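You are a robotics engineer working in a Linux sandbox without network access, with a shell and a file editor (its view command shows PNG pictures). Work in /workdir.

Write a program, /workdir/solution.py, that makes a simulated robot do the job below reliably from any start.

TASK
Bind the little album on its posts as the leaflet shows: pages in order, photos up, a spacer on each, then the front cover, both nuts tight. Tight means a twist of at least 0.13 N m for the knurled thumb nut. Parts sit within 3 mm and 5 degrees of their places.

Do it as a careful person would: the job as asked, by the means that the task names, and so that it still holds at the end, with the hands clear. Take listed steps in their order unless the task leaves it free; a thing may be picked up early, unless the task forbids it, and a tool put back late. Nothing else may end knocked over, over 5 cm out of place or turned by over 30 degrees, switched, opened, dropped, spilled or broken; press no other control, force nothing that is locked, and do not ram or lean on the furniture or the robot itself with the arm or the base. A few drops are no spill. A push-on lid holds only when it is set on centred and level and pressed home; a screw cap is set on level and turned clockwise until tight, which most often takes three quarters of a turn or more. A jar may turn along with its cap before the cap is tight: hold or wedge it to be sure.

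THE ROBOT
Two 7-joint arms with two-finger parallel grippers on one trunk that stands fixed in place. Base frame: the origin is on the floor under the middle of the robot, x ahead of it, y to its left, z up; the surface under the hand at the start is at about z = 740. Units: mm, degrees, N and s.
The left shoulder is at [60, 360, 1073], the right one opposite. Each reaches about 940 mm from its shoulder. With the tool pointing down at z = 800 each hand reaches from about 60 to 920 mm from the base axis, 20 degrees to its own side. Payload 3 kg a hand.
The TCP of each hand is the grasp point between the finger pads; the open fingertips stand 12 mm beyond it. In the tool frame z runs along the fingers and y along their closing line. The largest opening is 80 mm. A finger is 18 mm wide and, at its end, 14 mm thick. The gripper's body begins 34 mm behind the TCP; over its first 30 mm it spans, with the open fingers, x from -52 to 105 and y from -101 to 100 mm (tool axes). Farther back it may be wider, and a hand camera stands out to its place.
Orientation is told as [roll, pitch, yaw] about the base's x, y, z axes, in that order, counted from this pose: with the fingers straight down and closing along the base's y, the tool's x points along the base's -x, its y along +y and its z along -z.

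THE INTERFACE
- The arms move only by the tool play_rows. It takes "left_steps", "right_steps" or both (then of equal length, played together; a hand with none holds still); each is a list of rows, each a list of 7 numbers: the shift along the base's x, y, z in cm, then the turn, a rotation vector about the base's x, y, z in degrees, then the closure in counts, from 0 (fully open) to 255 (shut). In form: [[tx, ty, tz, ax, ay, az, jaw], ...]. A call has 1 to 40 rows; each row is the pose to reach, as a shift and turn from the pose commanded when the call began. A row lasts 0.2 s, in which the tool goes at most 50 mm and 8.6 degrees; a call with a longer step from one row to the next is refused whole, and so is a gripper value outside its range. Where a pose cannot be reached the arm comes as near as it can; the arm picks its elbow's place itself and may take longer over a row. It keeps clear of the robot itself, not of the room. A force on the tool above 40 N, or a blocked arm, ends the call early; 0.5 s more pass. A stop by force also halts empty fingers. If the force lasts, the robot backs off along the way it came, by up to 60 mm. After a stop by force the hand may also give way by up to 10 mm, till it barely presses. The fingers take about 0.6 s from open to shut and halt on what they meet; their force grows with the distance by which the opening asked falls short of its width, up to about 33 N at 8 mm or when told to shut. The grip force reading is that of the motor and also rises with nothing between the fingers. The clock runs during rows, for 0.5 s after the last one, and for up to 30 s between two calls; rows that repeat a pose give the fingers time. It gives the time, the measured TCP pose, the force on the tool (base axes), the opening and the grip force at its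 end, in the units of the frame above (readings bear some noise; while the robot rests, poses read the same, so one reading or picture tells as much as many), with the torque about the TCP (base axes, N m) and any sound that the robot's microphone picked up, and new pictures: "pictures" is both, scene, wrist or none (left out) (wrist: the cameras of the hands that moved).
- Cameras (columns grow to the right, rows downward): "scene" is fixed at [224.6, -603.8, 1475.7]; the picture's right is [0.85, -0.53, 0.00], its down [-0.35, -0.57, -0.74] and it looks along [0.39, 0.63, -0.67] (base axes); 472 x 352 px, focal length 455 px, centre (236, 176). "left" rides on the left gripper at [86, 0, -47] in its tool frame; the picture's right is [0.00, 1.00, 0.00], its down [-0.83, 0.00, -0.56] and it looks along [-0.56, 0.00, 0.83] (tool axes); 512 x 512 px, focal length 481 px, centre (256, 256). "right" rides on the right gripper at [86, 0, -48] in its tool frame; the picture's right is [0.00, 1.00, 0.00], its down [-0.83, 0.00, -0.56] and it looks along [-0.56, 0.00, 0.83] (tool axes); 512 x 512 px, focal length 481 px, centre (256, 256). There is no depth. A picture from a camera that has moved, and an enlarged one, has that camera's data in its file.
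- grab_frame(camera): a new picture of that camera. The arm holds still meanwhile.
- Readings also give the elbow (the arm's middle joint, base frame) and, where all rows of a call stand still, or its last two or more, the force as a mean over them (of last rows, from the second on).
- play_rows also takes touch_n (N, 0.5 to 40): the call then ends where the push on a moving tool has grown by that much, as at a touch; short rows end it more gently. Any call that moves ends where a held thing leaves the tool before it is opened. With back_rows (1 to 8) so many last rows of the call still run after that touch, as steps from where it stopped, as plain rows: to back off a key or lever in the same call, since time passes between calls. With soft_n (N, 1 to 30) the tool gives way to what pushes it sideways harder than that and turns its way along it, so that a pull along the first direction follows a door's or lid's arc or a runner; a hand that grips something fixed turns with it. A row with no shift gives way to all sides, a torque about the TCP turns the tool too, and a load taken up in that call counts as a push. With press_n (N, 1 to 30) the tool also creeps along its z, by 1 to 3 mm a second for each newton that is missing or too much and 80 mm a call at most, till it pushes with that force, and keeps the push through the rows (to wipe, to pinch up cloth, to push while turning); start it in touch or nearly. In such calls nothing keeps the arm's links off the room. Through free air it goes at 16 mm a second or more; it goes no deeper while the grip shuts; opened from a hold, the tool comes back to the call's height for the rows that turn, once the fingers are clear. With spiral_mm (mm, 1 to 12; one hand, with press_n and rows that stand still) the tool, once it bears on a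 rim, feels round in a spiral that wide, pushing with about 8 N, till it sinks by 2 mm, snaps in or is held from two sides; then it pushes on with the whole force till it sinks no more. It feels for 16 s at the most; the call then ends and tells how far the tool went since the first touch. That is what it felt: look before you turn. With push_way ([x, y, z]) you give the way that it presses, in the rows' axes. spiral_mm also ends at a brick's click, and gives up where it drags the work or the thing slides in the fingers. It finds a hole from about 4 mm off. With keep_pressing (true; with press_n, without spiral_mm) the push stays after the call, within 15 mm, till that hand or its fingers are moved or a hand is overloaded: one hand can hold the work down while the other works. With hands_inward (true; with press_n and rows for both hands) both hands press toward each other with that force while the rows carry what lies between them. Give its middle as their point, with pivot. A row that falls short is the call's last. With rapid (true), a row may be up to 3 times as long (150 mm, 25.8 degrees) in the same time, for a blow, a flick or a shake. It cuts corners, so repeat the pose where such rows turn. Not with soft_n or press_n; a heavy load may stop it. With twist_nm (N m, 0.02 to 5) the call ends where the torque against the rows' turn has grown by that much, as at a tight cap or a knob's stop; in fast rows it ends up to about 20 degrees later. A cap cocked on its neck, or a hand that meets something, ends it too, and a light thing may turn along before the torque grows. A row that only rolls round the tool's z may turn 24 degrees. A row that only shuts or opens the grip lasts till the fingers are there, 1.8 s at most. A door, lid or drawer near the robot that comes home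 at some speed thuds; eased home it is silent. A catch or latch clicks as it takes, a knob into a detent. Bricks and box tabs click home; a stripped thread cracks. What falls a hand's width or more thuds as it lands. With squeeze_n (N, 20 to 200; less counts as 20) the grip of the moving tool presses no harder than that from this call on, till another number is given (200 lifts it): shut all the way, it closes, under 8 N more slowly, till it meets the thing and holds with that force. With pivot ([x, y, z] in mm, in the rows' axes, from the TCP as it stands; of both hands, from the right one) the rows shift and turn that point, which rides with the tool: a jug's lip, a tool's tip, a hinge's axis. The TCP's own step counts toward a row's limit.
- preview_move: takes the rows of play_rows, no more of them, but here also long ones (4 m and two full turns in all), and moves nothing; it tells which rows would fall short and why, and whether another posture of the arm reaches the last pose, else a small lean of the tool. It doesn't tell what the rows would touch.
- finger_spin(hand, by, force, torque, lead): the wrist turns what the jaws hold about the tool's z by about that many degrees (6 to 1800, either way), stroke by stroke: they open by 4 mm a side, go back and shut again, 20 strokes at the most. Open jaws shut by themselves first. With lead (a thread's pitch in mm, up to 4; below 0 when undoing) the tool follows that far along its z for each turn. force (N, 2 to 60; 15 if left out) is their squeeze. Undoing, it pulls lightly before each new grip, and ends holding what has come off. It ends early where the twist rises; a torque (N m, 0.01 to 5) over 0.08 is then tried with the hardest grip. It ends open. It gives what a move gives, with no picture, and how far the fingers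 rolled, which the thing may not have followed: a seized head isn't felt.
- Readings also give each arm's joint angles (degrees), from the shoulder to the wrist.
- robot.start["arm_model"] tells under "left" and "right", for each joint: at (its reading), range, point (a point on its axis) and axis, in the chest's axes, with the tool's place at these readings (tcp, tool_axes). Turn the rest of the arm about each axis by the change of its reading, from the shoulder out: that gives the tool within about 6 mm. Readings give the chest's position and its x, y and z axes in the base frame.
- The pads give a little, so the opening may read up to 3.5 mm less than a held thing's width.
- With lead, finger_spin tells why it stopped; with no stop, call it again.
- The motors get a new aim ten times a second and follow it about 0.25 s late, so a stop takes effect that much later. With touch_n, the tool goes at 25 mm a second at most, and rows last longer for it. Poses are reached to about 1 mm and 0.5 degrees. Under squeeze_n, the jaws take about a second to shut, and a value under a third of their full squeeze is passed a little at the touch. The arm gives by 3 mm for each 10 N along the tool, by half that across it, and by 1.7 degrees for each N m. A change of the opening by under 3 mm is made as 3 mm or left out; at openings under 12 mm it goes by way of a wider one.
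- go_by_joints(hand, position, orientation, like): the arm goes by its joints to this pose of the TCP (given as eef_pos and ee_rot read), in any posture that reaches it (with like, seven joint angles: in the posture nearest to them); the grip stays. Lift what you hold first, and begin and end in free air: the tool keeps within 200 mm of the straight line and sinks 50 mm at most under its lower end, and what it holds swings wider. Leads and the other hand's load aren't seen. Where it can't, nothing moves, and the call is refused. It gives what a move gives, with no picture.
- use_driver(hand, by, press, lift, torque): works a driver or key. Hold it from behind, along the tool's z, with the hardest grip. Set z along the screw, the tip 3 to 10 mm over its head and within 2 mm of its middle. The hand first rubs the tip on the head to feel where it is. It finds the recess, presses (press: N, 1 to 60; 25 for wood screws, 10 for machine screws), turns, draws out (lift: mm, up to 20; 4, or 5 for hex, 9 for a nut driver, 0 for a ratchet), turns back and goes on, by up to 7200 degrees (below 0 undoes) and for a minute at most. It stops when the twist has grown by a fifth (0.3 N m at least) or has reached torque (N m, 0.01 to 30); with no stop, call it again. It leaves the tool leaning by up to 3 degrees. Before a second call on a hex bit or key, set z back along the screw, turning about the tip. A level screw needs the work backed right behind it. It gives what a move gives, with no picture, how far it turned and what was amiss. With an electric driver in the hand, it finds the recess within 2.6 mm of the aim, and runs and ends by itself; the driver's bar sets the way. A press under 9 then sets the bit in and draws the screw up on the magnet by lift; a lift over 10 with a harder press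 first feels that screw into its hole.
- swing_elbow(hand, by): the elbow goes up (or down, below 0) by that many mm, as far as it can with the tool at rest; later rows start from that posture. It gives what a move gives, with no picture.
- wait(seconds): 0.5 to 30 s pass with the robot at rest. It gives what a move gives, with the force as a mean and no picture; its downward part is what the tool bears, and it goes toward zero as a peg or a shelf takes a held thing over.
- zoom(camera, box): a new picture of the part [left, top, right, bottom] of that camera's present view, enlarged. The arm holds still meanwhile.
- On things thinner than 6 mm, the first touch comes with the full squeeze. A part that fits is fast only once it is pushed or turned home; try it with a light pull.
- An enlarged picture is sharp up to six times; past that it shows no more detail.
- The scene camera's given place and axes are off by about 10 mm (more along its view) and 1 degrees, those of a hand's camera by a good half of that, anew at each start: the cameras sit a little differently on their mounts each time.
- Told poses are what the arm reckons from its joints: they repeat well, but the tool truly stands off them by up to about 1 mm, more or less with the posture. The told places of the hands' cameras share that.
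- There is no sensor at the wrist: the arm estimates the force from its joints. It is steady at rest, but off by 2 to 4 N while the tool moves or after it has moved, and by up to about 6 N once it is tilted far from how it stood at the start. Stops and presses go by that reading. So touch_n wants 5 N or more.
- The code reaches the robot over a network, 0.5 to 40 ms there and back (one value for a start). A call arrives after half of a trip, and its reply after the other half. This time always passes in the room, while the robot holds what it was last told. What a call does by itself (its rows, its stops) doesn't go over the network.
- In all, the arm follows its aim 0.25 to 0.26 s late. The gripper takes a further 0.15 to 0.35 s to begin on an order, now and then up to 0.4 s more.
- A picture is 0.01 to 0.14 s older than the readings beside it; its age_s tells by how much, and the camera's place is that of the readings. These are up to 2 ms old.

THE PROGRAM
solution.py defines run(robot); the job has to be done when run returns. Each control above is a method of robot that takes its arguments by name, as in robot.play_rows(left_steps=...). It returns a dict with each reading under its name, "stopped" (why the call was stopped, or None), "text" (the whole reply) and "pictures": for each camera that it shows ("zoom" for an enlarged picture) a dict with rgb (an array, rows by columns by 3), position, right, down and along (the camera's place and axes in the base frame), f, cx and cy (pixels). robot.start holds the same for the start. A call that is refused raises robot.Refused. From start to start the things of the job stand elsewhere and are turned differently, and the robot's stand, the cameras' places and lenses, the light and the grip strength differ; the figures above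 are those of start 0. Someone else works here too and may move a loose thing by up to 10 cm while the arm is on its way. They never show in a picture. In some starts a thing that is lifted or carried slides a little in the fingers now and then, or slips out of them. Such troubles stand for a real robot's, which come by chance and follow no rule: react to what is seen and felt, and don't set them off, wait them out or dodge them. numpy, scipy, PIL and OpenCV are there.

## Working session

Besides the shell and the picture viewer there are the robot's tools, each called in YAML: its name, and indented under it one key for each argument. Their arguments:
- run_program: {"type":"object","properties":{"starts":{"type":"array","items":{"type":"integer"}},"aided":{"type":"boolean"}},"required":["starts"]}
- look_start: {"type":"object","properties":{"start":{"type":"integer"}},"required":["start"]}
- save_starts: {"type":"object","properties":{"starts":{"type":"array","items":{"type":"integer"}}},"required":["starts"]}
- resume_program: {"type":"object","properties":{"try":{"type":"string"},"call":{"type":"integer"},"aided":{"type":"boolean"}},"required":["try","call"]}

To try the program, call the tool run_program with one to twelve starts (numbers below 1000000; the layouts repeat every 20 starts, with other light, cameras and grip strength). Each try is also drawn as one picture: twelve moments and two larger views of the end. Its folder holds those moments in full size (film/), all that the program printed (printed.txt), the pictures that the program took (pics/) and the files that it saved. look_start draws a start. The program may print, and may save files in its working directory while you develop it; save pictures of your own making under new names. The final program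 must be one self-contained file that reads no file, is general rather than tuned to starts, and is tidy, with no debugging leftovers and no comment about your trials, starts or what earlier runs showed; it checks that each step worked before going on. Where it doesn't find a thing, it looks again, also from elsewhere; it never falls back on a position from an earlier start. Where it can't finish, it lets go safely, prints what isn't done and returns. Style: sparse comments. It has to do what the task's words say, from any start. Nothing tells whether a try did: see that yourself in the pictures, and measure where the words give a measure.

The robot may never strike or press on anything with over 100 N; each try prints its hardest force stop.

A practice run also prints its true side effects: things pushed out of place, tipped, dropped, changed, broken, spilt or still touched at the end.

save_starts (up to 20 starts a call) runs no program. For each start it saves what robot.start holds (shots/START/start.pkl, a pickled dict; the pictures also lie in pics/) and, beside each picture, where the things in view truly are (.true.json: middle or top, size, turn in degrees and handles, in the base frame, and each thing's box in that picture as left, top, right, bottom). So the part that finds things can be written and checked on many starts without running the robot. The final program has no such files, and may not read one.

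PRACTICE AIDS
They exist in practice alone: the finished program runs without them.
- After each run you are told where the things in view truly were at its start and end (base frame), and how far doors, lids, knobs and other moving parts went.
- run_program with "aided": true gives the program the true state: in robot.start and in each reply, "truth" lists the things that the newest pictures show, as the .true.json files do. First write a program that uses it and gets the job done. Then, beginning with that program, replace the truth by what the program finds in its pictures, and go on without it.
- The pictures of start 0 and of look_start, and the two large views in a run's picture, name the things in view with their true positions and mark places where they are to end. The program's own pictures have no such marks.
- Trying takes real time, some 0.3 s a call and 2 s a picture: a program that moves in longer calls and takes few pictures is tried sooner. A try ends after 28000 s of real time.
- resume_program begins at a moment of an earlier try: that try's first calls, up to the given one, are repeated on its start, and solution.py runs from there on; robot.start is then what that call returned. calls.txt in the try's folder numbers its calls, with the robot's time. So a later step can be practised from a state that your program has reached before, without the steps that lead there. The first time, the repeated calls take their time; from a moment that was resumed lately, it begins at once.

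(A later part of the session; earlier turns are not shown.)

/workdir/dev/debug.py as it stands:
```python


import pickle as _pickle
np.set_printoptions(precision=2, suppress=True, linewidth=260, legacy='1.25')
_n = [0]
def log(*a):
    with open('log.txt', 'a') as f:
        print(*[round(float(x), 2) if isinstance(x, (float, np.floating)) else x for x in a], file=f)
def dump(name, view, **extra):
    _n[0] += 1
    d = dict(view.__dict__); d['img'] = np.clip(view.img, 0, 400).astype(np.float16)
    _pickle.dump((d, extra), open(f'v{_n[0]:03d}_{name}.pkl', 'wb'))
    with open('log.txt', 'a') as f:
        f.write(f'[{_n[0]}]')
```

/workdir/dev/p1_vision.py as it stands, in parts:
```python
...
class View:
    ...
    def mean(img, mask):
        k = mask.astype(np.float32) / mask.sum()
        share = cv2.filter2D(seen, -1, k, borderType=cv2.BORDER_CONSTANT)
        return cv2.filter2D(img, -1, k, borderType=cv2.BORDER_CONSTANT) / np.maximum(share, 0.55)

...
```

```bash
cd /workdir; cat > solution.py <<'E'
import numpy as np
def run(robot):
    def nut():
        r=robot.grab_frame(camera='right')
        return [t['yaw'] for t in r['truth'] if 'nut' in t['name'] and t['centre'][1]<-100][0]
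    def rows(a,jaw,n=1,hold=0,**k):
        return robot.play_rows(right_steps=[[0,0,0,0,0,-a*min(1,(i+1)/n),jaw] for i in range(n+hold)],**k)
    print('rest',[robot.wait(seconds=.5)['right_torque'][2] for _ in range(8)])
    D=[];B=[]
    rows(0,160,hold=3); rows(25,160,n=5)
    for rep in range(3):
        rows(0,255,hold=5); rows(-70,255,n=14,hold=1); y0=nut(); r=rows(0,255); a0=r['right_ee_rot'][2]
        for i in range(110):
            r=rows(1,255); D.append((y0+r['right_ee_rot'][2]-a0,r['right_torque'][2]))
        print(y0,nut(),r['right_grip_force'],r['right_width'],'hold',np.mean([robot.wait(seconds=.5)['right_torque'][2] for _ in range(12)]).round(3))
        rows(0,160,hold=3); rows(-40-20,160,n=10)
        for i in range(20): B.append(rows(1,160)['right_torque'][2])
    D=np.array(D); print('base',np.mean(B).round(3),np.std(B).round(3))
    for a in range(10,-110,-10):
        s=(D[:,0]<a)&(D[:,0]>=a-10)
        if s.any(): print(a-5,s.sum(),D[s,1].mean().round(3),end=' | ')
E
```

```text
(no output)
```

resume_program:
  try: "009_start2"
  call: 334
  aided: true

```text
start 2: the program ran to its end; ended at 1124 s after 457 calls; force stops 0; side effects: none; picture: runs/012_start2/film.png
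truly, at the start (base frame, mm): red album page middle [595.0, -280.0, 767.0], turned -90.0 degrees; spacer strip middle [655.0, 255.0, 766.0], turned 0.0 degrees; yellow album page middle [485.0, 140.0, 767.0], turned -90.0 degrees; spacer strip middle [655.0, 310.0, 766.0], turned 0.0 degrees; green album page middle [705.0, 140.0, 767.0], turned -90.0 degrees; spacer strip middle [655.0, -395.0, 766.0], turned 0.0 degrees; teal album page middle [485.0, -280.0, 767.0], turned -90.0 degrees; spacer strip middle [655.0, -450.0, 766.0], turned 0.0 degrees; pink album page middle [595.0, 140.0, 767.0], turned -90.0 degrees; spacer strip middle [465.0, -70.0, 766.0], turned -90.0 degrees; front cover middle [705.0, -280.0, 766.0], turned -90.0 degrees; knurled thumb nut middle [546.0, -25.0, 759.0], turned 76.0 degrees; knurled thumb nut middle [530.0, -105.0, 759.0], turned -90.0 degrees; back cover middle [635.0, -70.0, 792.0], turned -90.0 degrees; album leaflet middle [894.0, -70.0, 873.0], turned -90.0 degrees; grey project board middle [595.0, -70.0, 755.0], turned -90.0 degrees
truly, at the end (base frame, mm): red album page middle [635.0, -70.0, 773.0], turned -91.0 degrees; yellow album page middle [635.0, -70.0, 780.0], turned -90.0 degrees; green album page middle [635.0, -70.0, 787.0], turned -90.0 degrees; teal album page middle [635.0, -70.0, 794.0], turned -90.0 degrees; pink album page middle [635.0, -70.0, 801.0], turned -90.0 degrees; front cover middle [635.0, -70.0, 807.0], turned -91.0 degrees; knurled thumb nut middle [655.0, -120.0, 814.0], turned -74.0 degrees; back cover middle [635.0, -70.0, 792.0], turned -90.0 degrees; grey project board middle [595.0, -70.0, 755.0], turned -90.0 degrees; album leaflet middle [894.0, -70.0, 873.0], turned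 -90.0 degrees; red twine middle [712.0, 412.0, 745.0]
rest [0.04, 0.04, 0.04, 0.05, 0.04, 0.04, 0.04, 0.04]
18.0 -70.0 28.2 16.4 hold 0.038
-13.0 -74.0 28.5 16.1 hold 0.152
-14.0 -74.0 28.4 16.1 hold -0.017
base 0.019 0.094
5 10 0.097 | -5 10 0.066 | -15 23 0.027 | -25 30 0.087 | -35 30 0.116 | -45 30 0.25 | -55 30 0.222 | -65 30 0.22 | -75 30 0.262 | -85 30 0.279 | -95 22 0.201 | -105 20 0.084 |
```

```bash
cd /workdir && ls -la . dev runs | head -100 && cat dev/build.sh && wc -l dev/p*.py
```

```text
.:
total 36
drwxr-xr-x  8 agent agent 4096 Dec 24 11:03 .
drwxr-xr-x 22 root  root  4096 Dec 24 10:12 ..
drwxr-xr-x  2 agent agent 4096 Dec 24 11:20 __pycache__
drwxr-xr-x  2 agent agent 4096 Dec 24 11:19 dev
drwxr-xr-x  2 agent agent 4096 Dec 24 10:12 pics
drwxr-xr-x 18 agent agent 4096 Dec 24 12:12 runs
drwxr-xr-x 22 agent agent 4096 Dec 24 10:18 shots
-rw-r--r--  1 agent agent 1194 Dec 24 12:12 solution.py
drwxr-xr-x  3 agent agent 4096 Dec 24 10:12 start0

dev:
total 136
drwxr-xr-x 2 agent agent  4096 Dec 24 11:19 .
drwxr-xr-x 8 agent agent  4096 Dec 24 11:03 ..
-rw-r--r-- 1 agent agent  1406 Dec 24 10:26 base.py
-rwxr-xr-x 1 agent agent   140 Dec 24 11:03 build.sh
-rw-r--r-- 1 agent agent  1931 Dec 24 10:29 colstat.py
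-rw-r--r-- 1 agent agent   531 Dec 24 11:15 debug.py
-rw-r--r-- 1 agent agent   873 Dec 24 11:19 load.py
-rw-r--r-- 1 agent agent   565 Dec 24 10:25 mont.py
-rw-r--r-- 1 agent agent  1415 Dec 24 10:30 ortho.py
-rw-r--r-- 1 agent agent 19761 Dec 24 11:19 p1_vision.py
-rw-r--r-- 1 agent agent  7220 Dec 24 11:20 p2_arm.py
-rw-r--r-- 1 agent agent 24583 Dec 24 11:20 p3_job.py
-rw-r--r-- 1 agent agent   941 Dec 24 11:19 show.py
-rw-r--r-- 1 agent agent   599 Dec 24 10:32 t1.py
-rw-r--r-- 1 agent agent  2360 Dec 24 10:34 t2.py
-rw-r--r-- 1 agent agent   824 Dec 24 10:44 t3.py
-rw-r--r-- 1 agent agent  1397 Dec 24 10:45 t4.py
-rw-r--r-- 1 agent agent  2211 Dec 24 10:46 t5.py
-rw-r--r-- 1 agent agent  1218 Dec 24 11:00 t6.py
-rw-r--r-- 1 agent agent   619 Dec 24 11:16 t7.py
-rw-r--r-- 1 agent agent  1116 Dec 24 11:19 t8.py
-rw-r--r-- 1 agent agent   201 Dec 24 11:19 t9.py
-rw-r--r-- 1 agent agent  3684 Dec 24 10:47 x1.py

runs:
total 72
drwxr-xr-x 18 agent agent 4096 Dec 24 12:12 .
drwxr-xr-x  8 agent agent 4096 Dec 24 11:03 ..
drwxr-xr-x  3 agent agent 4096 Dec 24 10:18 002_start1
drwxr-xr-x  4 agent agent 4096 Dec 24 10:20 003_start0
drwxr-xr-x  4 agent agent 4096 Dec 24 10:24 004_start1
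drwxr-xr-x  4 agent agent 4096 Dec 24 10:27 005_start2
drwxr-xr-x  4 agent agent 4096 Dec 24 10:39 006_start2
drwxr-xr-x  4 agent agent 4096 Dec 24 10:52 007_start0
drwxr-xr-x  4 agent agent 4096 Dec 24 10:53 007_start3
drwxr-xr-x  4 agent agent 4096 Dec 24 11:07 008_start10
drwxr-xr-x  4 agent agent 4096 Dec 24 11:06 008_start2
drwxr-xr-x  4 agent agent 4096 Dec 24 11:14 008_start3
drwxr-xr-x  4 agent agent 4096 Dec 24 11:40 009_start10
drwxr-xr-x  4 agent agent 4096 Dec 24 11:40 009_start2
drwxr-xr-x  4 agent agent 4096 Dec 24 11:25 009_start7
drwxr-xr-x  4 agent agent 4096 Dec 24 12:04 010_start2
drwxr-xr-x  4 agent agent 4096 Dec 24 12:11 011_start2
drwxr-xr-x  4 agent agent 4096 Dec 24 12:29 012_start2
#!/bin/bash
cd /workdir
cat dev/p1_vision.py dev/debug.py dev/p2_arm.py dev/p3_job.py $1 > solution.py && python3 -m py_compile solution.py
  461 dev/p1_vision.py
  158 dev/p2_arm.py
  521 dev/p3_job.py
 1140 total
```

```bash
cd /workdir && cat dev/p1_vision.py
```

```text
import functools

import numpy as np
import cv2
from scipy.ndimage import uniform_filter1d
from scipy.spatial.transform import Rotation

# Part frame: origin under the middle, x along the length, y toward the holes, z up. Sizes in mm.
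LENGTH, HOLE_X, HOLE_R = 148.0, 50.0, 3.3
POST_R, POST_TOP = 2.5, 52.0
NUT_R, NUT_H, BORE_R = 9.0, 11.0, 2.8
PHOTO = 4.0
PAGES = ('red', 'yellow', 'green', 'teal', 'pink')
# log(R/G), log(B/G) after balancing on the grey board
TINT = {'red': (0.88, 0.02), 'yellow': (0.27, -1.02), 'green': (-0.49, -0.54), 'teal': (-0.63, 0.01),
        'pink': (0.44, 0.12), 'spacer': (0.31, -0.39), 'cover': (-0.24, 0.38), 'back': (-0.24, 0.38),
        'nut': (0.25, -0.95)}
COARSE, FINE = (7, 4, 2.5, 1.6, 1.0, 0.7), (1.8, 1.2, 0.8, 0.6)
DOWN = np.diag([-1.0, 1.0, -1.0])
UP = np.array([0.0, 0.0, 1.0])


def length_of(kind):
    return 2 * NUT_R if kind == 'nut' else LENGTH


def width_of(kind):
    return {'spacer': 18.0, 'nut': 2 * NUT_R}.get(kind, 58.0)


def thickness_of(kind):
    return {'spacer': 4.0, 'nut': NUT_H, 'cover': 3.5, 'back': 3.5}.get(kind, 3.0)


def hole_y(kind):
    return 0.0 if kind in ('spacer', 'nut') else 20.0


def pose(p=(0, 0, 0), R=None):
    T = np.eye(4)
    T[:3, 3] = p
    if R is not None:
        T[:3, :3] = R
    return T


def turn(axis, degrees):
    axis = np.asarray(axis, float)
    return Rotation.from_rotvec(axis / np.linalg.norm(axis) * degrees, degrees=True).as_matrix()


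def twist(v):
    return pose(v[:3], Rotation.from_rotvec(v[3:], degrees=True).as_matrix())


def untwist(T):
    return np.r_[T[:3, 3], Rotation.from_matrix(T[:3, :3]).as_rotvec(degrees=True)]


def inv(T):
    return pose(-T[:3, :3].T @ T[:3, 3], T[:3, :3].T)


def apply(T, P):
    return np.asarray(P, float) @ T[:3, :3].T + T[:3, 3]


def unit(v):
    v = np.asarray(v, float)
    return v / (np.linalg.norm(v, axis=-1, keepdims=True) + 1e-12)


def heading(T):
    return np.degrees(np.arctan2(T[1, 0], T[0, 0]))


def tilt(T):
    return np.degrees(np.arccos(min(1.0, abs(T[2, 2]))))


def wrap(degrees):
    return (degrees + 180.0) % 360.0 - 180.0


def chroma(rgb):
    c = np.log(np.maximum(rgb, 0) + 4.0)
    return np.stack([c[..., 0] - c[..., 1], c[..., 2] - c[..., 1]], -1)


def likeness(rgb, kind):
    c = chroma(rgb)
    t = np.array(TINT[kind]) * 0.95
    size = np.linalg.norm(t)
    along = c @ t / size
    across = np.abs(c[..., 0] * t[1] - c[..., 1] * t[0]) / size
    strong = np.clip((along / size - 0.3) / 0.35, 0, 1)
    if kind not in ('red', 'yellow', 'nut'):
        strong = strong * np.clip(((3.2 if kind in ('cover', 'back') else 2.2) - along / size) / 0.5, 0, 1)
    return (strong * np.exp(-(across / (0.04 + 0.26 * np.abs(along))) ** 4)).astype(np.float32)


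def board_grey(rgb, guess=None):
    """The board's colour in a picture: the bluest of the big dull patches, or the one nearest a guess."""
    px = cv2.resize(rgb, (96, 96), interpolation=cv2.INTER_AREA).reshape(-1, 3)
    px = px[(px.min(1) > 35) & (px.max(1) < 254)]
    if len(px) < 200:
        return np.zeros(2) if guess is None else guess
    c = chroma(px)
    count, edges, _ = np.histogram2d(c[:, 0], c[:, 1], bins=90, range=[[-0.45, 0.45]] * 2)
    count = cv2.GaussianBlur(count, (0, 0), 1.5)
    peaks = (edges[:-1] + 0.005)[np.argwhere((count == cv2.dilate(count, np.ones((5, 5)))) & (count > 0))]
    share = np.array([(np.linalg.norm(c - p, axis=1) < 0.04).mean() for p in peaks])
    if guess is None:
        ok = (share > 0.06) & (peaks[:, 1] < 0.25) & (peaks[:, 0] > -0.2)
        rank = peaks[:, 1] - peaks[:, 0] + 0.2 * share
    else:
        off = np.linalg.norm(peaks - guess, axis=1)
        ok = (share > 0.02) & (off < 0.13)
        rank = 0.15 * share - off
    if not ok.any():
        return np.zeros(2) if guess is None else guess
    best = peaks[ok][np.argmax(rank[ok])]
    return c[np.linalg.norm(c - best, axis=1) < 0.04].mean(0)


class View:
    """One picture with its camera. `fix` corrects the told camera pose."""

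    def __init__(self, pic, fix=None, grey=None, fingers=None):
        u, _, vt = np.linalg.svd(np.column_stack([pic['right'], pic['down'], pic['along']]))
        self.told = pose(pic['position'], u @ vt)
        self.f, self.c = float(pic['f']), np.array([pic['cx'], pic['cy']], float) - 0.5
        rgb = pic['rgb'].astype(np.float32)
        self.grey = board_grey(rgb, grey)
        gain = np.exp([-self.grey[0], 0.0, -self.grey[1]]).astype(np.float32)
        self.img = cv2.GaussianBlur(rgb * gain, (0, 0), 0.7)
        self.size = np.array(rgb.shape[1::-1])
        self.free = np.ones(rgb.shape[:2], np.uint8)
        self.set_fix(np.eye(4) if fix is None else fix)
        for corners in fingers or ():
            self.cover_up(corners)

    def set_fix(self, fix):
        self.T = self.told @ fix
        self.eye = self.T[:3, 3]

    def cover_up(self, corners):
        uv = np.clip(self.px(corners), -5000, 5000).astype(np.int32)
        cv2.fillConvexPoly(self.free, cv2.convexHull(uv), 0)

    def depth(self, P):
        return (np.asarray(P) - self.eye) @ self.T[:3, 2]

    def px(self, P):
        Q = (np.asarray(P, float) - self.eye) @ self.T[:3, :3]
        return Q[..., :2] / np.maximum(Q[..., 2:], 1.0) * self.f + self.c

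    def hit(self, uv, z):
        d = (np.asarray(uv, float) - self.c) / self.f
        d = np.concatenate([d, np.ones(d.shape[:-1] + (1,))], -1) @ self.T[:3, :3].T
        return self.eye + d * ((z - self.eye[2]) / np.minimum(d[..., 2:], -0.2))

    def at(self, uv):
        m = np.clip(uv, -10, 4000).astype(np.float32).reshape(-1, uv.shape[-2], 2)
        return cv2.remap(self.img, m, None, cv2.INTER_LINEAR, borderMode=cv2.BORDER_REPLICATE).reshape(
            uv.shape[:-1] + (3,))

    def shows(self, uv, margin=2):
        inside = np.all((uv >= margin) & (uv <= self.size - 1 - margin), -1)
        ij = np.clip(np.round(uv), 0, self.size - 1).astype(int)
        return inside & (self.free[ij[..., 1], ij[..., 0]] > 0)

    def plan(self, centre, half, z, step):
        """The picture laid flat on the plane at height z: points, colours and where they are seen."""
        g = np.arange(-round(half / step), round(half / step) + 1) * step
        P = np.stack(np.meshgrid(centre[0] + g, centre[1] + g, [z], indexing='ij'), -1)[:, :, 0]
        uv = self.px(P)
        return P, self.at(uv), self.shows(uv) & (self.depth(P) > 20)


def stencil(kind, x, y):
    """Masks in the part frame: bare face, pictured face, and the ring around the part."""
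    if kind == 'nut':
        r = np.hypot(x, y)
        return r < NUT_R - 1, np.zeros(x.shape, bool), (r > NUT_R + 7) & (r < NUT_R + 13)
    out = np.maximum(np.abs(x) - LENGTH / 2, np.abs(y) - width_of(kind) / 2)
    ring = (out > 3) & (out < 12)
    if kind in PAGES:
        marked = (np.abs(x) < 66) & (y > -24) & (y < 5)
        bare = (out < -1) & ((y > 10) | (np.abs(x) > 69))
    elif kind == 'cover':
        marked = (np.abs(x) < 42) & (y > -19) & (y < 3)
        bare = (out < -1) & ((np.abs(x) > 47) | (y > 8) | (y < -23))
    else:
        marked = np.zeros(x.shape, bool)
        bare = out < -1
    return bare, marked, ring


def spot_parts(view, kind, centre, half, z, most=1, step=2.0):
    """Rough poses of flat parts of one kind around a centre, best first, as (score, pose)."""
    size = length_of(kind) / 2 + 18
    P, rgb, seen = view.plan(centre, half + size, z + thickness_of(kind) / 2, step)
    seen = seen.astype(np.float32)
    like = likeness(rgb, kind) * seen
    if like.sum() * step ** 2 < 120:
        return []
    c = chroma(rgb)
    if kind in PAGES:
        mark = np.clip((c[..., 1] - c[..., 0] - 0.2) / 0.3, 0, 1).astype(np.float32) * seen * (1 - like)
    else:
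        mark = seen - like
    n = int(size / step)
    gx, gy = np.meshgrid(*[np.arange(-n, n + 1) * step] * 2, indexing='ij')
    best = np.full(seen.shape, -1.0, np.float32)
    best_angle = np.zeros(seen.shape, np.float32)

    def mean(img, mask):
        k = mask.astype(np.float32) / mask.sum()
        share = cv2.filter2D(seen, -1, k, borderType=cv2.BORDER_CONSTANT)
        return cv2.filter2D(img, -1, k, borderType=cv2.BORDER_CONSTANT) / np.maximum(share, 0.55)

    for angle in np.arange(0, {'spacer': 180, 'back': 180, 'nut': 1}.get(kind, 360), 5.0):
        ca, sa = np.cos(np.radians(angle)), np.sin(np.radians(angle))
        bare, marked, ring = stencil(kind, gx * ca + gy * sa, gy * ca - gx * sa)
        score = mean(like, bare)
        if marked.any():
            score = score * (0.45 + 0.55 * np.minimum(mean(mark, marked) / 0.6, 1))
        score = score - 1.3 * mean(like, ring)
        better = score > best
        best[better], best_angle[better] = score[better], angle
    best[np.abs(P[..., :2] - np.asarray(centre)[:2]).max(-1) > half] = -1
    found = []
    while len(found) < most and best.max() > 0.3:
        i = np.unravel_index(np.argmax(best), best.shape)
        T = pose([P[i][0], P[i][1], z], turn(UP, best_angle[i]))
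        found.append((float(best[i]), T))
        local = apply(inv(T), P)
        best[(np.abs(local[..., 0]) < size + 4) & (np.abs(local[..., 1]) < width_of(kind))] = -1
    return found


@functools.cache
def outline(kind):
    """Points on a part's top edges and the way out of the material there; which are on holes, which on photos."""
    a, b, top = LENGTH / 2, width_of(kind) / 2, thickness_of(kind)
    rows = []
    for s in (-1, 1):
        rows += [(x, s * b, top, 0, s, 0) for x in np.arange(-a + 2, a - 1, 3.0)]
        rows += [(s * a, y, top, s, 0, 0) for y in np.arange(-b + 2, b - 1, 2.0)]
        for t in np.arange(24) * np.pi / 12 if kind != 'back' else ():
            rows.append((s * HOLE_X + HOLE_R * np.cos(t), hole_y(kind) + HOLE_R * np.sin(t), top, -np.cos(t), -np.sin(t), 1))
        for middle in (-48, 0, 48) if kind in PAGES else ():
            rows += [(middle + x, -9.5 + s * 16.5, top + PHOTO, 0, s, 2) for x in np.arange(-18, 19, 4.0)]
    rows = np.array(rows)
    return rows[:, :3], rows[:, 3:] * [1, 1, 0], rows[:, 5] == 1, rows[:, 5] == 2


def nut_outline(eye):
    """The same for the silhouette of a nut, seen from `eye` in its own frame."""
    t = np.arange(48) * np.pi / 24
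    N = np.c_[np.cos(t), np.sin(t), 0 * t]
    far = ((eye - NUT_R * N) * N).sum(1) < 0
    above = eye[2] > NUT_H / 2
    P = np.r_[(NUT_R - 0.2) * N + np.where(far == above, NUT_H - 0.2, 0.2)[:, None] * UP,
              BORE_R * N[::2] + above * NUT_H * UP]
    N = np.r_[N, -N[::2]]
    along = np.cross(N, UP)
    away = np.hypot(*eye[:2])
    for s in (-1, 1) if away > 3 * NUT_R else ():
        n = turn(UP, s * np.degrees(np.arccos(NUT_R / away))) @ unit(eye * [1, 1, 0])
        P = np.r_[P, (NUT_R - 0.1) * n + np.arange(1, NUT_H)[:, None] * UP]
        N, along = (np.r_[a, np.tile(b, (len(P) - len(a), 1))] for a, b in ((N, n), (along, UP)))
    return P, N, along


class Edges:
    """Measured edge points: model points P, pixels uv, normals n in the picture and weights w."""

    def __init__(self, view, P, uv, n, w, tried, found):
        self.view, self.found = view, found[tried]
        self.P, self.uv, self.n, self.w = (a[tried & found] for a in (P, uv, n, w))
        self.lengthwise = np.zeros(len(self.found), bool)

    def misfit(self, T):
        return ((self.view.px(apply(T, self.P)) - self.uv) * self.n).sum(1)


def profiles(view, T, P, N, along, reach):
    """Colours along the picture normals of model edge points, within `reach` mm to both sides."""
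    W = apply(T, P)
    uv = view.px(W)
    t = unit(view.px(W + 0.1 * along @ T[:3, :3].T) - uv)
    n = np.c_[t[:, 1], -t[:, 0]]
    out = ((view.px(W + 0.1 * N @ T[:3, :3].T) - uv) * n).sum(1) * 10
    n *= np.where(out < 0, -1, 1)[:, None]
    half = np.maximum(np.abs(out) * reach, 3.0)
    ok = view.shows(uv - 3 * n) & view.shows(uv + 3 * n) & (view.depth(W) > 20)
    steps = int(np.ceil(2 * half[ok].max())) + 4 if ok.any() else 5
    s = np.arange(-steps, steps + 1) * 0.5
    line = uv[:, None] + n[:, None] * s[None, :, None]
    colours = sum(view.at(line + k * t[:, None]) for k in (-1.0, 0.0, 1.0)) / 3
    return uv, n, s, colours, (np.abs(s)[None] <= half[:, None]) & view.shows(line), ok


def peak(g, i):
    rows = np.arange(len(g))
    i = np.clip(i, 1, g.shape[1] - 2)
    a, b, c = g[rows, i - 1], g[rows, i], g[rows, i + 1]
    return i + np.clip(0.5 * (a - c) / np.minimum(a - 2 * b + c, -1e-6), -1, 1)


def slope(colours):
    d = np.zeros_like(colours)
    d[:, 2:-2] = colours[:, 4:] - colours[:, :-4]
    return d


def colour_end(like, within, k):
    total = np.pad(np.cumsum(like, 1), ((0, 0), (k, k)), mode='edge')
    g = (2 * total[:, k:-k] - total[:, :-2 * k] - total[:, 2 * k:]) / k * within
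    return np.roll(g, 1, 1) / 2 + g / 2


def nut_edges(view, T, reach):
    P, N, along = nut_outline(apply(inv(T), view.eye))
    uv, n, s, colours, within, ok = profiles(view, T, P, N, along, reach)
    if reach > 2:
        ok &= np.hypot(P[:, 0], P[:, 1]) > 2 * BORE_R
    brass = colours @ np.float32([0.6, 0.4, -1.0])
    g = colour_end(brass, within, 4) * (np.roll(likeness(colours, 'nut'), 5, 1) > 0.2)
    uv = uv + n * (s[0] + 0.5 * peak(g, g.argmax(1)))[:, None]
    return Edges(view, P, uv, n, np.ones(len(P)), ok, g.max(1) > 5)


def part_edges(view, kind, T, reach):
    """Far off, the part's edge is where its colour ends; near, a clear step at or before that place."""
    if kind == 'nut':
        return nut_edges(view, T, reach)
    P, N, hole, photo = outline(kind)
    eye = apply(inv(T), view.eye)
    facing = (((eye - P) * N).sum(1) > 0) & ~hole
    P = np.where((facing & ~photo)[:, None], P * [1, 1, 0] + 0.3 * UP, P)
    uv, n, s, colours, within, ok = profiles(view, T, P, N, np.cross(N, UP), reach)
    zoom = view.f / np.maximum(view.depth(apply(T, P)), 20)
    ok &= ~photo | (~facing & (zoom > 3))
    if kind in PAGES:
        bare = 3 - PHOTO * (eye[1] + 26) / max(eye[2] - 7, 1)
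        ok &= (P[:, 1] > -28.9) | (np.abs(P[:, 0]) > 70) | (bare * zoom > 6) | (zoom <= 3)
    like = likeness(colours, kind)
    if reach > 2:
        like[photo] = 1 - like[photo]
        g = colour_end(like, within, 9)
        i = g.argmax(1)
        ok &= ~hole & ~(photo & (N[:, 1] < 0))
        good = g.max(1) > 0.35
    else:
        light = colours[photo].min(2)
        like[photo] = light > 0.7 * light.max(1, keepdims=True)
        g = np.linalg.norm(slope(colours), axis=2)
        g[photo] *= slope(light) < 0
        top = (g >= np.roll(g, 1, 1)) & (g > np.roll(g, -1, 1)) & within & (np.roll(like, 5, 1) > 0.25)
        top[facing] &= (np.roll(like, -4, 1) < 0.8 * np.roll(like, 5, 1))[facing]
        strong = top & (g > np.maximum(0.4 * (g * top).max(1, keepdims=True), 7.0))
        i = np.where(facing, (g * strong).argmax(1), strong.argmax(1))
        good = strong.any(1)
    uv = uv + n * (s[0] + 0.5 * peak(g, i))[:, None]
    edges = Edges(view, P, uv, n, np.where(facing, 0.4, 1.0), ok, good)
    edges.lengthwise = np.abs(N[ok, 0]) > 0.45
    return edges


def solve(residuals, prior, sigma, scale, rounds=6):
    """Robust Gauss-Newton from zero. residuals(x) gives pixels and weights; x is drawn toward prior."""
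    x = np.zeros(len(sigma))
    for _ in range(rounds):
        r, w = residuals(x)
        J = np.column_stack([(residuals(x + 1e-3 * e)[0] - r) * 1e3 for e in np.eye(len(x))])
        w = w / (1 + (r / scale) ** 2) ** 2 / 2.0 ** 2
        H = J.T @ (J * w[:, None]) + np.diag(1 / sigma ** 2)
        x = x - np.linalg.solve(H, J.T @ (w * r) + (x - prior) / sigma ** 2)
    return x, np.sqrt(np.diag(np.linalg.inv(H)))


def stack_up(edges, T):
    return np.concatenate([e.misfit(T) for e in edges]), np.concatenate([e.w for e in edges])


def refine(measure, T0, sigma, reaches):
    """Fits a pose to the edges that measure(T, reach) finds. Gives the pose and the share of edges that fit."""
    T, sigma = T0, np.array(sigma, float)
    for reach in reaches:
        edges = measure(T, reach)
        zoom = np.mean([e.view.f / max(e.view.depth(T[:3, 3]), 50) for e in edges])
        if sum(len(e.P) for e in edges) >= 12:
            T = T @ twist(solve(lambda v: stack_up(edges, T @ twist(v)), untwist(inv(T) @ T0), sigma,
                                max(1.2, 0.7 * reach * zoom))[0])
    fits = np.concatenate([e.found for e in edges])
    fits[fits.copy()] = np.abs(stack_up(edges, T)[0]) < max(1.0, 0.3 * zoom)
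    lengthwise = np.concatenate([e.lengthwise for e in edges])
    share = fits.sum() / max(30, len(fits))
    return T, min(share, 0.25 + fits[lengthwise].mean()) if lengthwise.any() else share


def fit_part(views, kind, T, sigma, reaches=COARSE, nudges=()):
    """Fits a part's pose from a guess; while the fit is poor, also from nudged guesses with a coarse search."""
    best = T, 0.0
    for nudge, steps in [(np.zeros(6), reaches)] + [(np.array(v, float), COARSE) for v in nudges]:
        fit = refine(lambda X, reach: [part_edges(v, kind, X, reach) for v in views], T @ twist(nudge), sigma, steps)
        if fit[1] > best[1] + 0.03:
            best = fit
        if best[1] > 0.75:
            break
    return best


def post_edges(view, T, low, reach):
    """The middle lines of both posts above height `low` of the album."""
    P = np.array([(x, hole_y('back'), z) for x in (-HOLE_X, HOLE_X) for z in np.arange(low + 1.5, POST_TOP - 2, 0.7)])
    side = unit(np.cross(UP, P - apply(inv(T), view.eye)))
    uv, n, s, colours, within, ok = profiles(view, T, P, side, np.tile(UP, (len(P), 1)), reach + POST_R + 0.5)
    r = 2 * np.abs(((view.px(apply(T, P + POST_R * side)) - uv) * n).sum(1))
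    g = np.minimum(np.linalg.norm(slope(colours), axis=2), 60) * within
    brass = likeness(colours, 'nut')
    k = np.arange(len(s))
    score = np.zeros_like(g)
    for i in np.flatnonzero(ok):
        a, b = np.interp(k - r[i], k, g[i]), np.interp(k + r[i], k, g[i])
        score[i] = (np.sqrt(a * b) + 0.15 * (a + b)) * uniform_filter1d(brass[i], 2 * int(r[i]) + 1)
    uv = uv + n * (s[0] + 0.5 * peak(score, score.argmax(1)))[:, None]
    return Edges(view, P, uv, n, np.ones(len(P)), ok, score.max(1) > 6)


def page_order(view, foot):
    """The pages in the order of the leaflet's steps. A step shows its new page, with its photos, in full colour."""
    uv = np.stack(np.meshgrid(*[np.arange(n) for n in view.size]), -1)
    ray = np.dstack([(uv - view.c) / view.f, np.ones(uv.shape[:2])]) @ view.T[:3, :3].T
    across, high = ray[..., 1] / ray[..., 0], ray[..., 2] / ray[..., 0]
    free = (view.eye[2] + high * (foot[0] - view.eye[0]) > foot[2]) & (view.free > 0)
    c = chroma(view.img) + [-0.05, 0.1]

    def glow(tint, spread):
        along = np.maximum(c @ unit(tint), 0)
        off = np.linalg.norm(c - along[..., None] * unit(tint), axis=2) / (along + 1e-3)
        full = np.minimum(along / np.linalg.norm(tint), 1) ** 3 * np.exp(-(off / spread) ** 2)
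        return cv2.GaussianBlur((full * free).astype(np.float32), (0, 0), 11)

    photos = glow((-0.7, 0.55), 0.35)
    places = {}
    for kind in PAGES:
        score = np.sqrt(glow(TINT[kind], 0.22) * photos)
        for _, _, at in places.values():
            score[np.linalg.norm(uv - at, axis=2) < 50] = 0
        i = np.unravel_index(score.argmax(), score.shape)
        log('  leaflet', kind, score.max(), score[np.linalg.norm(uv - uv[i], axis=2) > 45].max(), high[i])
        if score.max() < max(0.004, 1.3 * score[np.linalg.norm(uv - uv[i], axis=2) > 45].max()):
            return None
        places[kind] = across[i], np.arctan(high[i]), uv[i]
    heights = np.sort([place[1] for place in places.values()])
    split = heights[np.diff(heights).argmax()]
    return sorted(PAGES, key=lambda kind: (places[kind][1] <= split, -places[kind][0]))
```

```bash
cd /workdir && cat dev/debug.py dev/p2_arm.py
```

```text
import pickle as _pickle
np.set_printoptions(precision=2, suppress=True, linewidth=260, legacy='1.25')
_n = [0]
def log(*a):
    with open('log.txt', 'a') as f:
        print(*[round(float(x), 2) if isinstance(x, (float, np.floating)) else x for x in a], file=f)
def dump(name, view, **extra):
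    _n[0] += 1
    d = dict(view.__dict__); d['img'] = np.clip(view.img, 0, 400).astype(np.float16)
    _pickle.dump((d, extra), open(f'v{_n[0]:03d}_{name}.pkl', 'wb'))
    with open('log.txt', 'a') as f:
        f.write(f'[{_n[0]}]')


SIDE = {'left': 1.0, 'right': -1.0}
TIPS = 12.0
# the hand camera's nominal pose in the tool frame
MOUNT = {hand: pose([85.9, 0.05, z], np.column_stack([[0, 1, 0], unit([-0.8268, 0, -0.5625]), unit([-0.5625, 0, 0.8268])]))
         for hand, z in (('left', -47.2), ('right', -47.9))}
STRETCH = 712.0


def attitude(yaw, lean=(0, 0)):
    """Tool axes: turned by yaw about the vertical, then leaning by a level rotation vector."""
    return Rotation.from_rotvec([lean[0], lean[1], 0], degrees=True).as_matrix() @ turn(UP, yaw) @ DOWN


def yaw_and_lean(R):
    axis = np.cross(-UP, R[:, 2])
    lean = unit(axis)[:2] * np.degrees(np.arccos(np.clip(-R[2, 2], -1, 1)))
    return heading(attitude(0, lean).T @ R) * -1, lean


class Arm:
    """One arm. Poses are 4 x 4, in the frame in which its camera's place is told."""

    def __init__(self, robot, hand):
        self.robot, self.hand, self.side = robot, hand, SIDE[hand]
        start = robot.start
        self.shoulder = np.array(start['chest position']) + np.array(start['arm_model'][hand]['point'][0])
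        self.roll_range = start['arm_model'][hand]['range'][6]
        self.shift, self.skew, self.looks = np.zeros(3), np.zeros(3), 0
        self.fix, self.grey = np.eye(4), None
        self.floor, self.album = BOARD_Z, None
        self.take(start)
        self.note_camera(start['pictures'][hand])
        self.aim = self.tool
        self.jaw = self.counts(self.width)

    @staticmethod
    def counts(width):
        return float(np.clip(round(255 * (1 - width / 80)), 0, 255))

    def take(self, reply):
        self.reply = reply
        R = Rotation.from_euler('xyz', reply[self.hand + '_ee_rot'], degrees=True).as_matrix() @ DOWN
        self.reading = pose(reply[self.hand + '_eef_pos'], R)
        self.width = reply[self.hand + '_width']
        self.force = np.array(reply[self.hand + '_ft_force'])
        self.joints = np.array(reply[self.hand + '_joint angles'])

    @property
    def tool(self):
        return pose(self.reading[:3, 3] + self.shift, twist(np.r_[0, 0, 0, self.skew])[:3, :3] @ self.reading[:3, :3])

    def note_camera(self, pic):
        T = pose(pic['position'], np.column_stack([pic['right'], pic['down'], pic['along']])) @ inv(MOUNT[self.hand])
        self.looks += 1
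        k = max(0.25, 1 / self.looks)
        self.shift += k * (T[:3, 3] - self.reading[:3, 3] - self.shift)
        self.skew += k * (untwist(pose(R=T[:3, :3] @ self.reading[:3, :3].T))[3:] - self.skew)

    def view_of(self, pic):
        tool = self.tool
        w = self.width / 2
        boxes = [[(x, s * y, z) for x in (-a, a) for y in ys for z in zs] for s in (-1, 1)
                 for a, ys, zs in ((10.5, (w - 2.5, w + 16), (-12, TIPS + 1)), (13, (w + 1, w + 32), (-34, -8)))]
        view = View(pic, self.fix, self.grey, [apply(tool, b) for b in boxes])
        view.tool = view.told @ inv(MOUNT[self.hand])
        return view

    def look(self, around=None, size=None):
        """A new picture; enlarged to `size` mm around a point if one is given."""
        pic = self.robot.grab_frame(camera=self.hand)['pictures'][self.hand] if around is None else None
        if pic is None:
            T = self.tool @ MOUNT[self.hand] @ self.fix
            Q = apply(inv(T), around)
            f = self.robot.start['pictures'][self.hand]['f']
            half = np.clip(size / 2 * f / Q[2], 43, 256)
            u, v = np.clip(Q[:2] / Q[2] * f + 256, half, 512 - half)
            box = [int(u - half), int(v - half), int(u - half) + int(2 * half), int(v - half) + int(2 * half)]
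            pic = self.robot.zoom(camera=self.hand, box=box)['pictures']['zoom']
        self.note_camera(pic)
        return self.view_of(pic)

    def posture(self, T):
        """How far the wrist is from the shoulder, and the last joint's angle, for a tool pose."""
        z = T[:3, 2]
        flange = T[:3, 3] - 207 * z - self.shoulder
        wrist = flange
        for _ in range(4):
            d = np.linalg.norm(wrist)
            bend = np.arccos(np.clip((d * d + 393 ** 2 - 327 ** 2) / (2 * d * 393), -1, 1)) + 0.21
            ray = wrist / d
            forearm = ray * np.cos(bend) - unit(UP - ray * ray[2]) * np.sin(bend)
            out = unit(forearm - z * (forearm @ z) + 0.3 * unit(flange * [1, 1, 0]) * max(0, forearm @ z - 0.8) / 0.2)
            wrist = flange - 88 * unit(out - z * (out @ z))
        roll = self.side * np.degrees(np.arctan2(-np.cross(out, -T[:3, 0]) @ z, out @ -T[:3, 0]))
        middle = np.mean(self.roll_range)
        return np.linalg.norm(wrist), middle + wrap(roll - middle)

    def reaches(self, T, spare=0.0):
        stretch, roll = self.posture(T)
        return 230 < stretch < STRETCH - spare and self.roll_range[0] + 10 < roll < self.roll_range[1] - 10

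    def within_reach(self, T):
        """The same pose, leaning toward the shoulder as far as the arm needs it to."""
        axis = np.cross(T[:3, 3] - self.shoulder, UP)
        for lean in np.arange(0, 40, 0.5):
            X = pose(T[:3, 3], turn(axis, lean) @ T[:3, :3])
            if self.posture(X)[0] < STRETCH:
                break
        return X

    def yaw_of(self, T):
        """A pose's yaw, unwound the way the last joint has to turn to get there."""
        yaw = yaw_and_lean(T[:3, :3])[0]
        d = T[:3, 3] - self.shoulder
        near = np.degrees(np.arctan2(d[1], d[0])) + self.side * self.posture(T)[1]
        return near + wrap(yaw - near)

    def line(self, A, B, speed=40.0, spin=8.0):
        ya, yb = self.yaw_of(A), self.yaw_of(B)
        la, lb = yaw_and_lean(A[:3, :3])[1], yaw_and_lean(B[:3, :3])[1]
        d = B[:3, 3] - A[:3, 3]
        n = int(np.ceil(max(np.linalg.norm(d) / speed, (abs(yb - ya) + np.linalg.norm(lb - la)) / spin, 1e-6)))
        steps = np.ones(n) if n < 3 else np.r_[0.4, np.ones(n - 1), 0.5, 0.1]
        return [pose(A[:3, 3] + k * d, attitude(ya + k * (yb - ya), la + k * (lb - la)))
                for k in np.cumsum(steps) / steps.sum()]

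    def play(self, path, **options):
        """Plays poses as rows. Gives why the arm stopped early, or None."""
        path = list(path)
        while path:
            rows = []
            for T in path[:40]:
                w = untwist(pose(R=T[:3, :3] @ self.aim[:3, :3].T))[3:]
                if rows and np.linalg.norm(w) > 160:
                    break
                rows.append([float(v) for v in (*(T[:3, 3] - self.aim[:3, 3]) / 10, *w, self.jaw)])
            self.take(self.robot.play_rows(**{self.hand + '_steps': rows}, **options))
            self.aim, path = path[len(rows) - 1], path[len(rows):]
            if self.reply['stopped'] or 'out of reach' in self.reply['text']:
                self.aim = self.tool
                return self.reply['stopped'] or 'out of reach'
        return None

    def go(self, *targets, speed=40.0, hold=1, **options):
        path = [self.aim]
        for T in targets:
            path += self.line(path[-1], T, speed)
        return self.play(path[1:] + path[-1:] * hold, **options)

    def set_jaw(self, width, rows=4, **options):
        self.jaw = self.counts(width)
        return self.play([self.aim] * rows, **options)


def moved(T, d):
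    return pose(d) @ T
```

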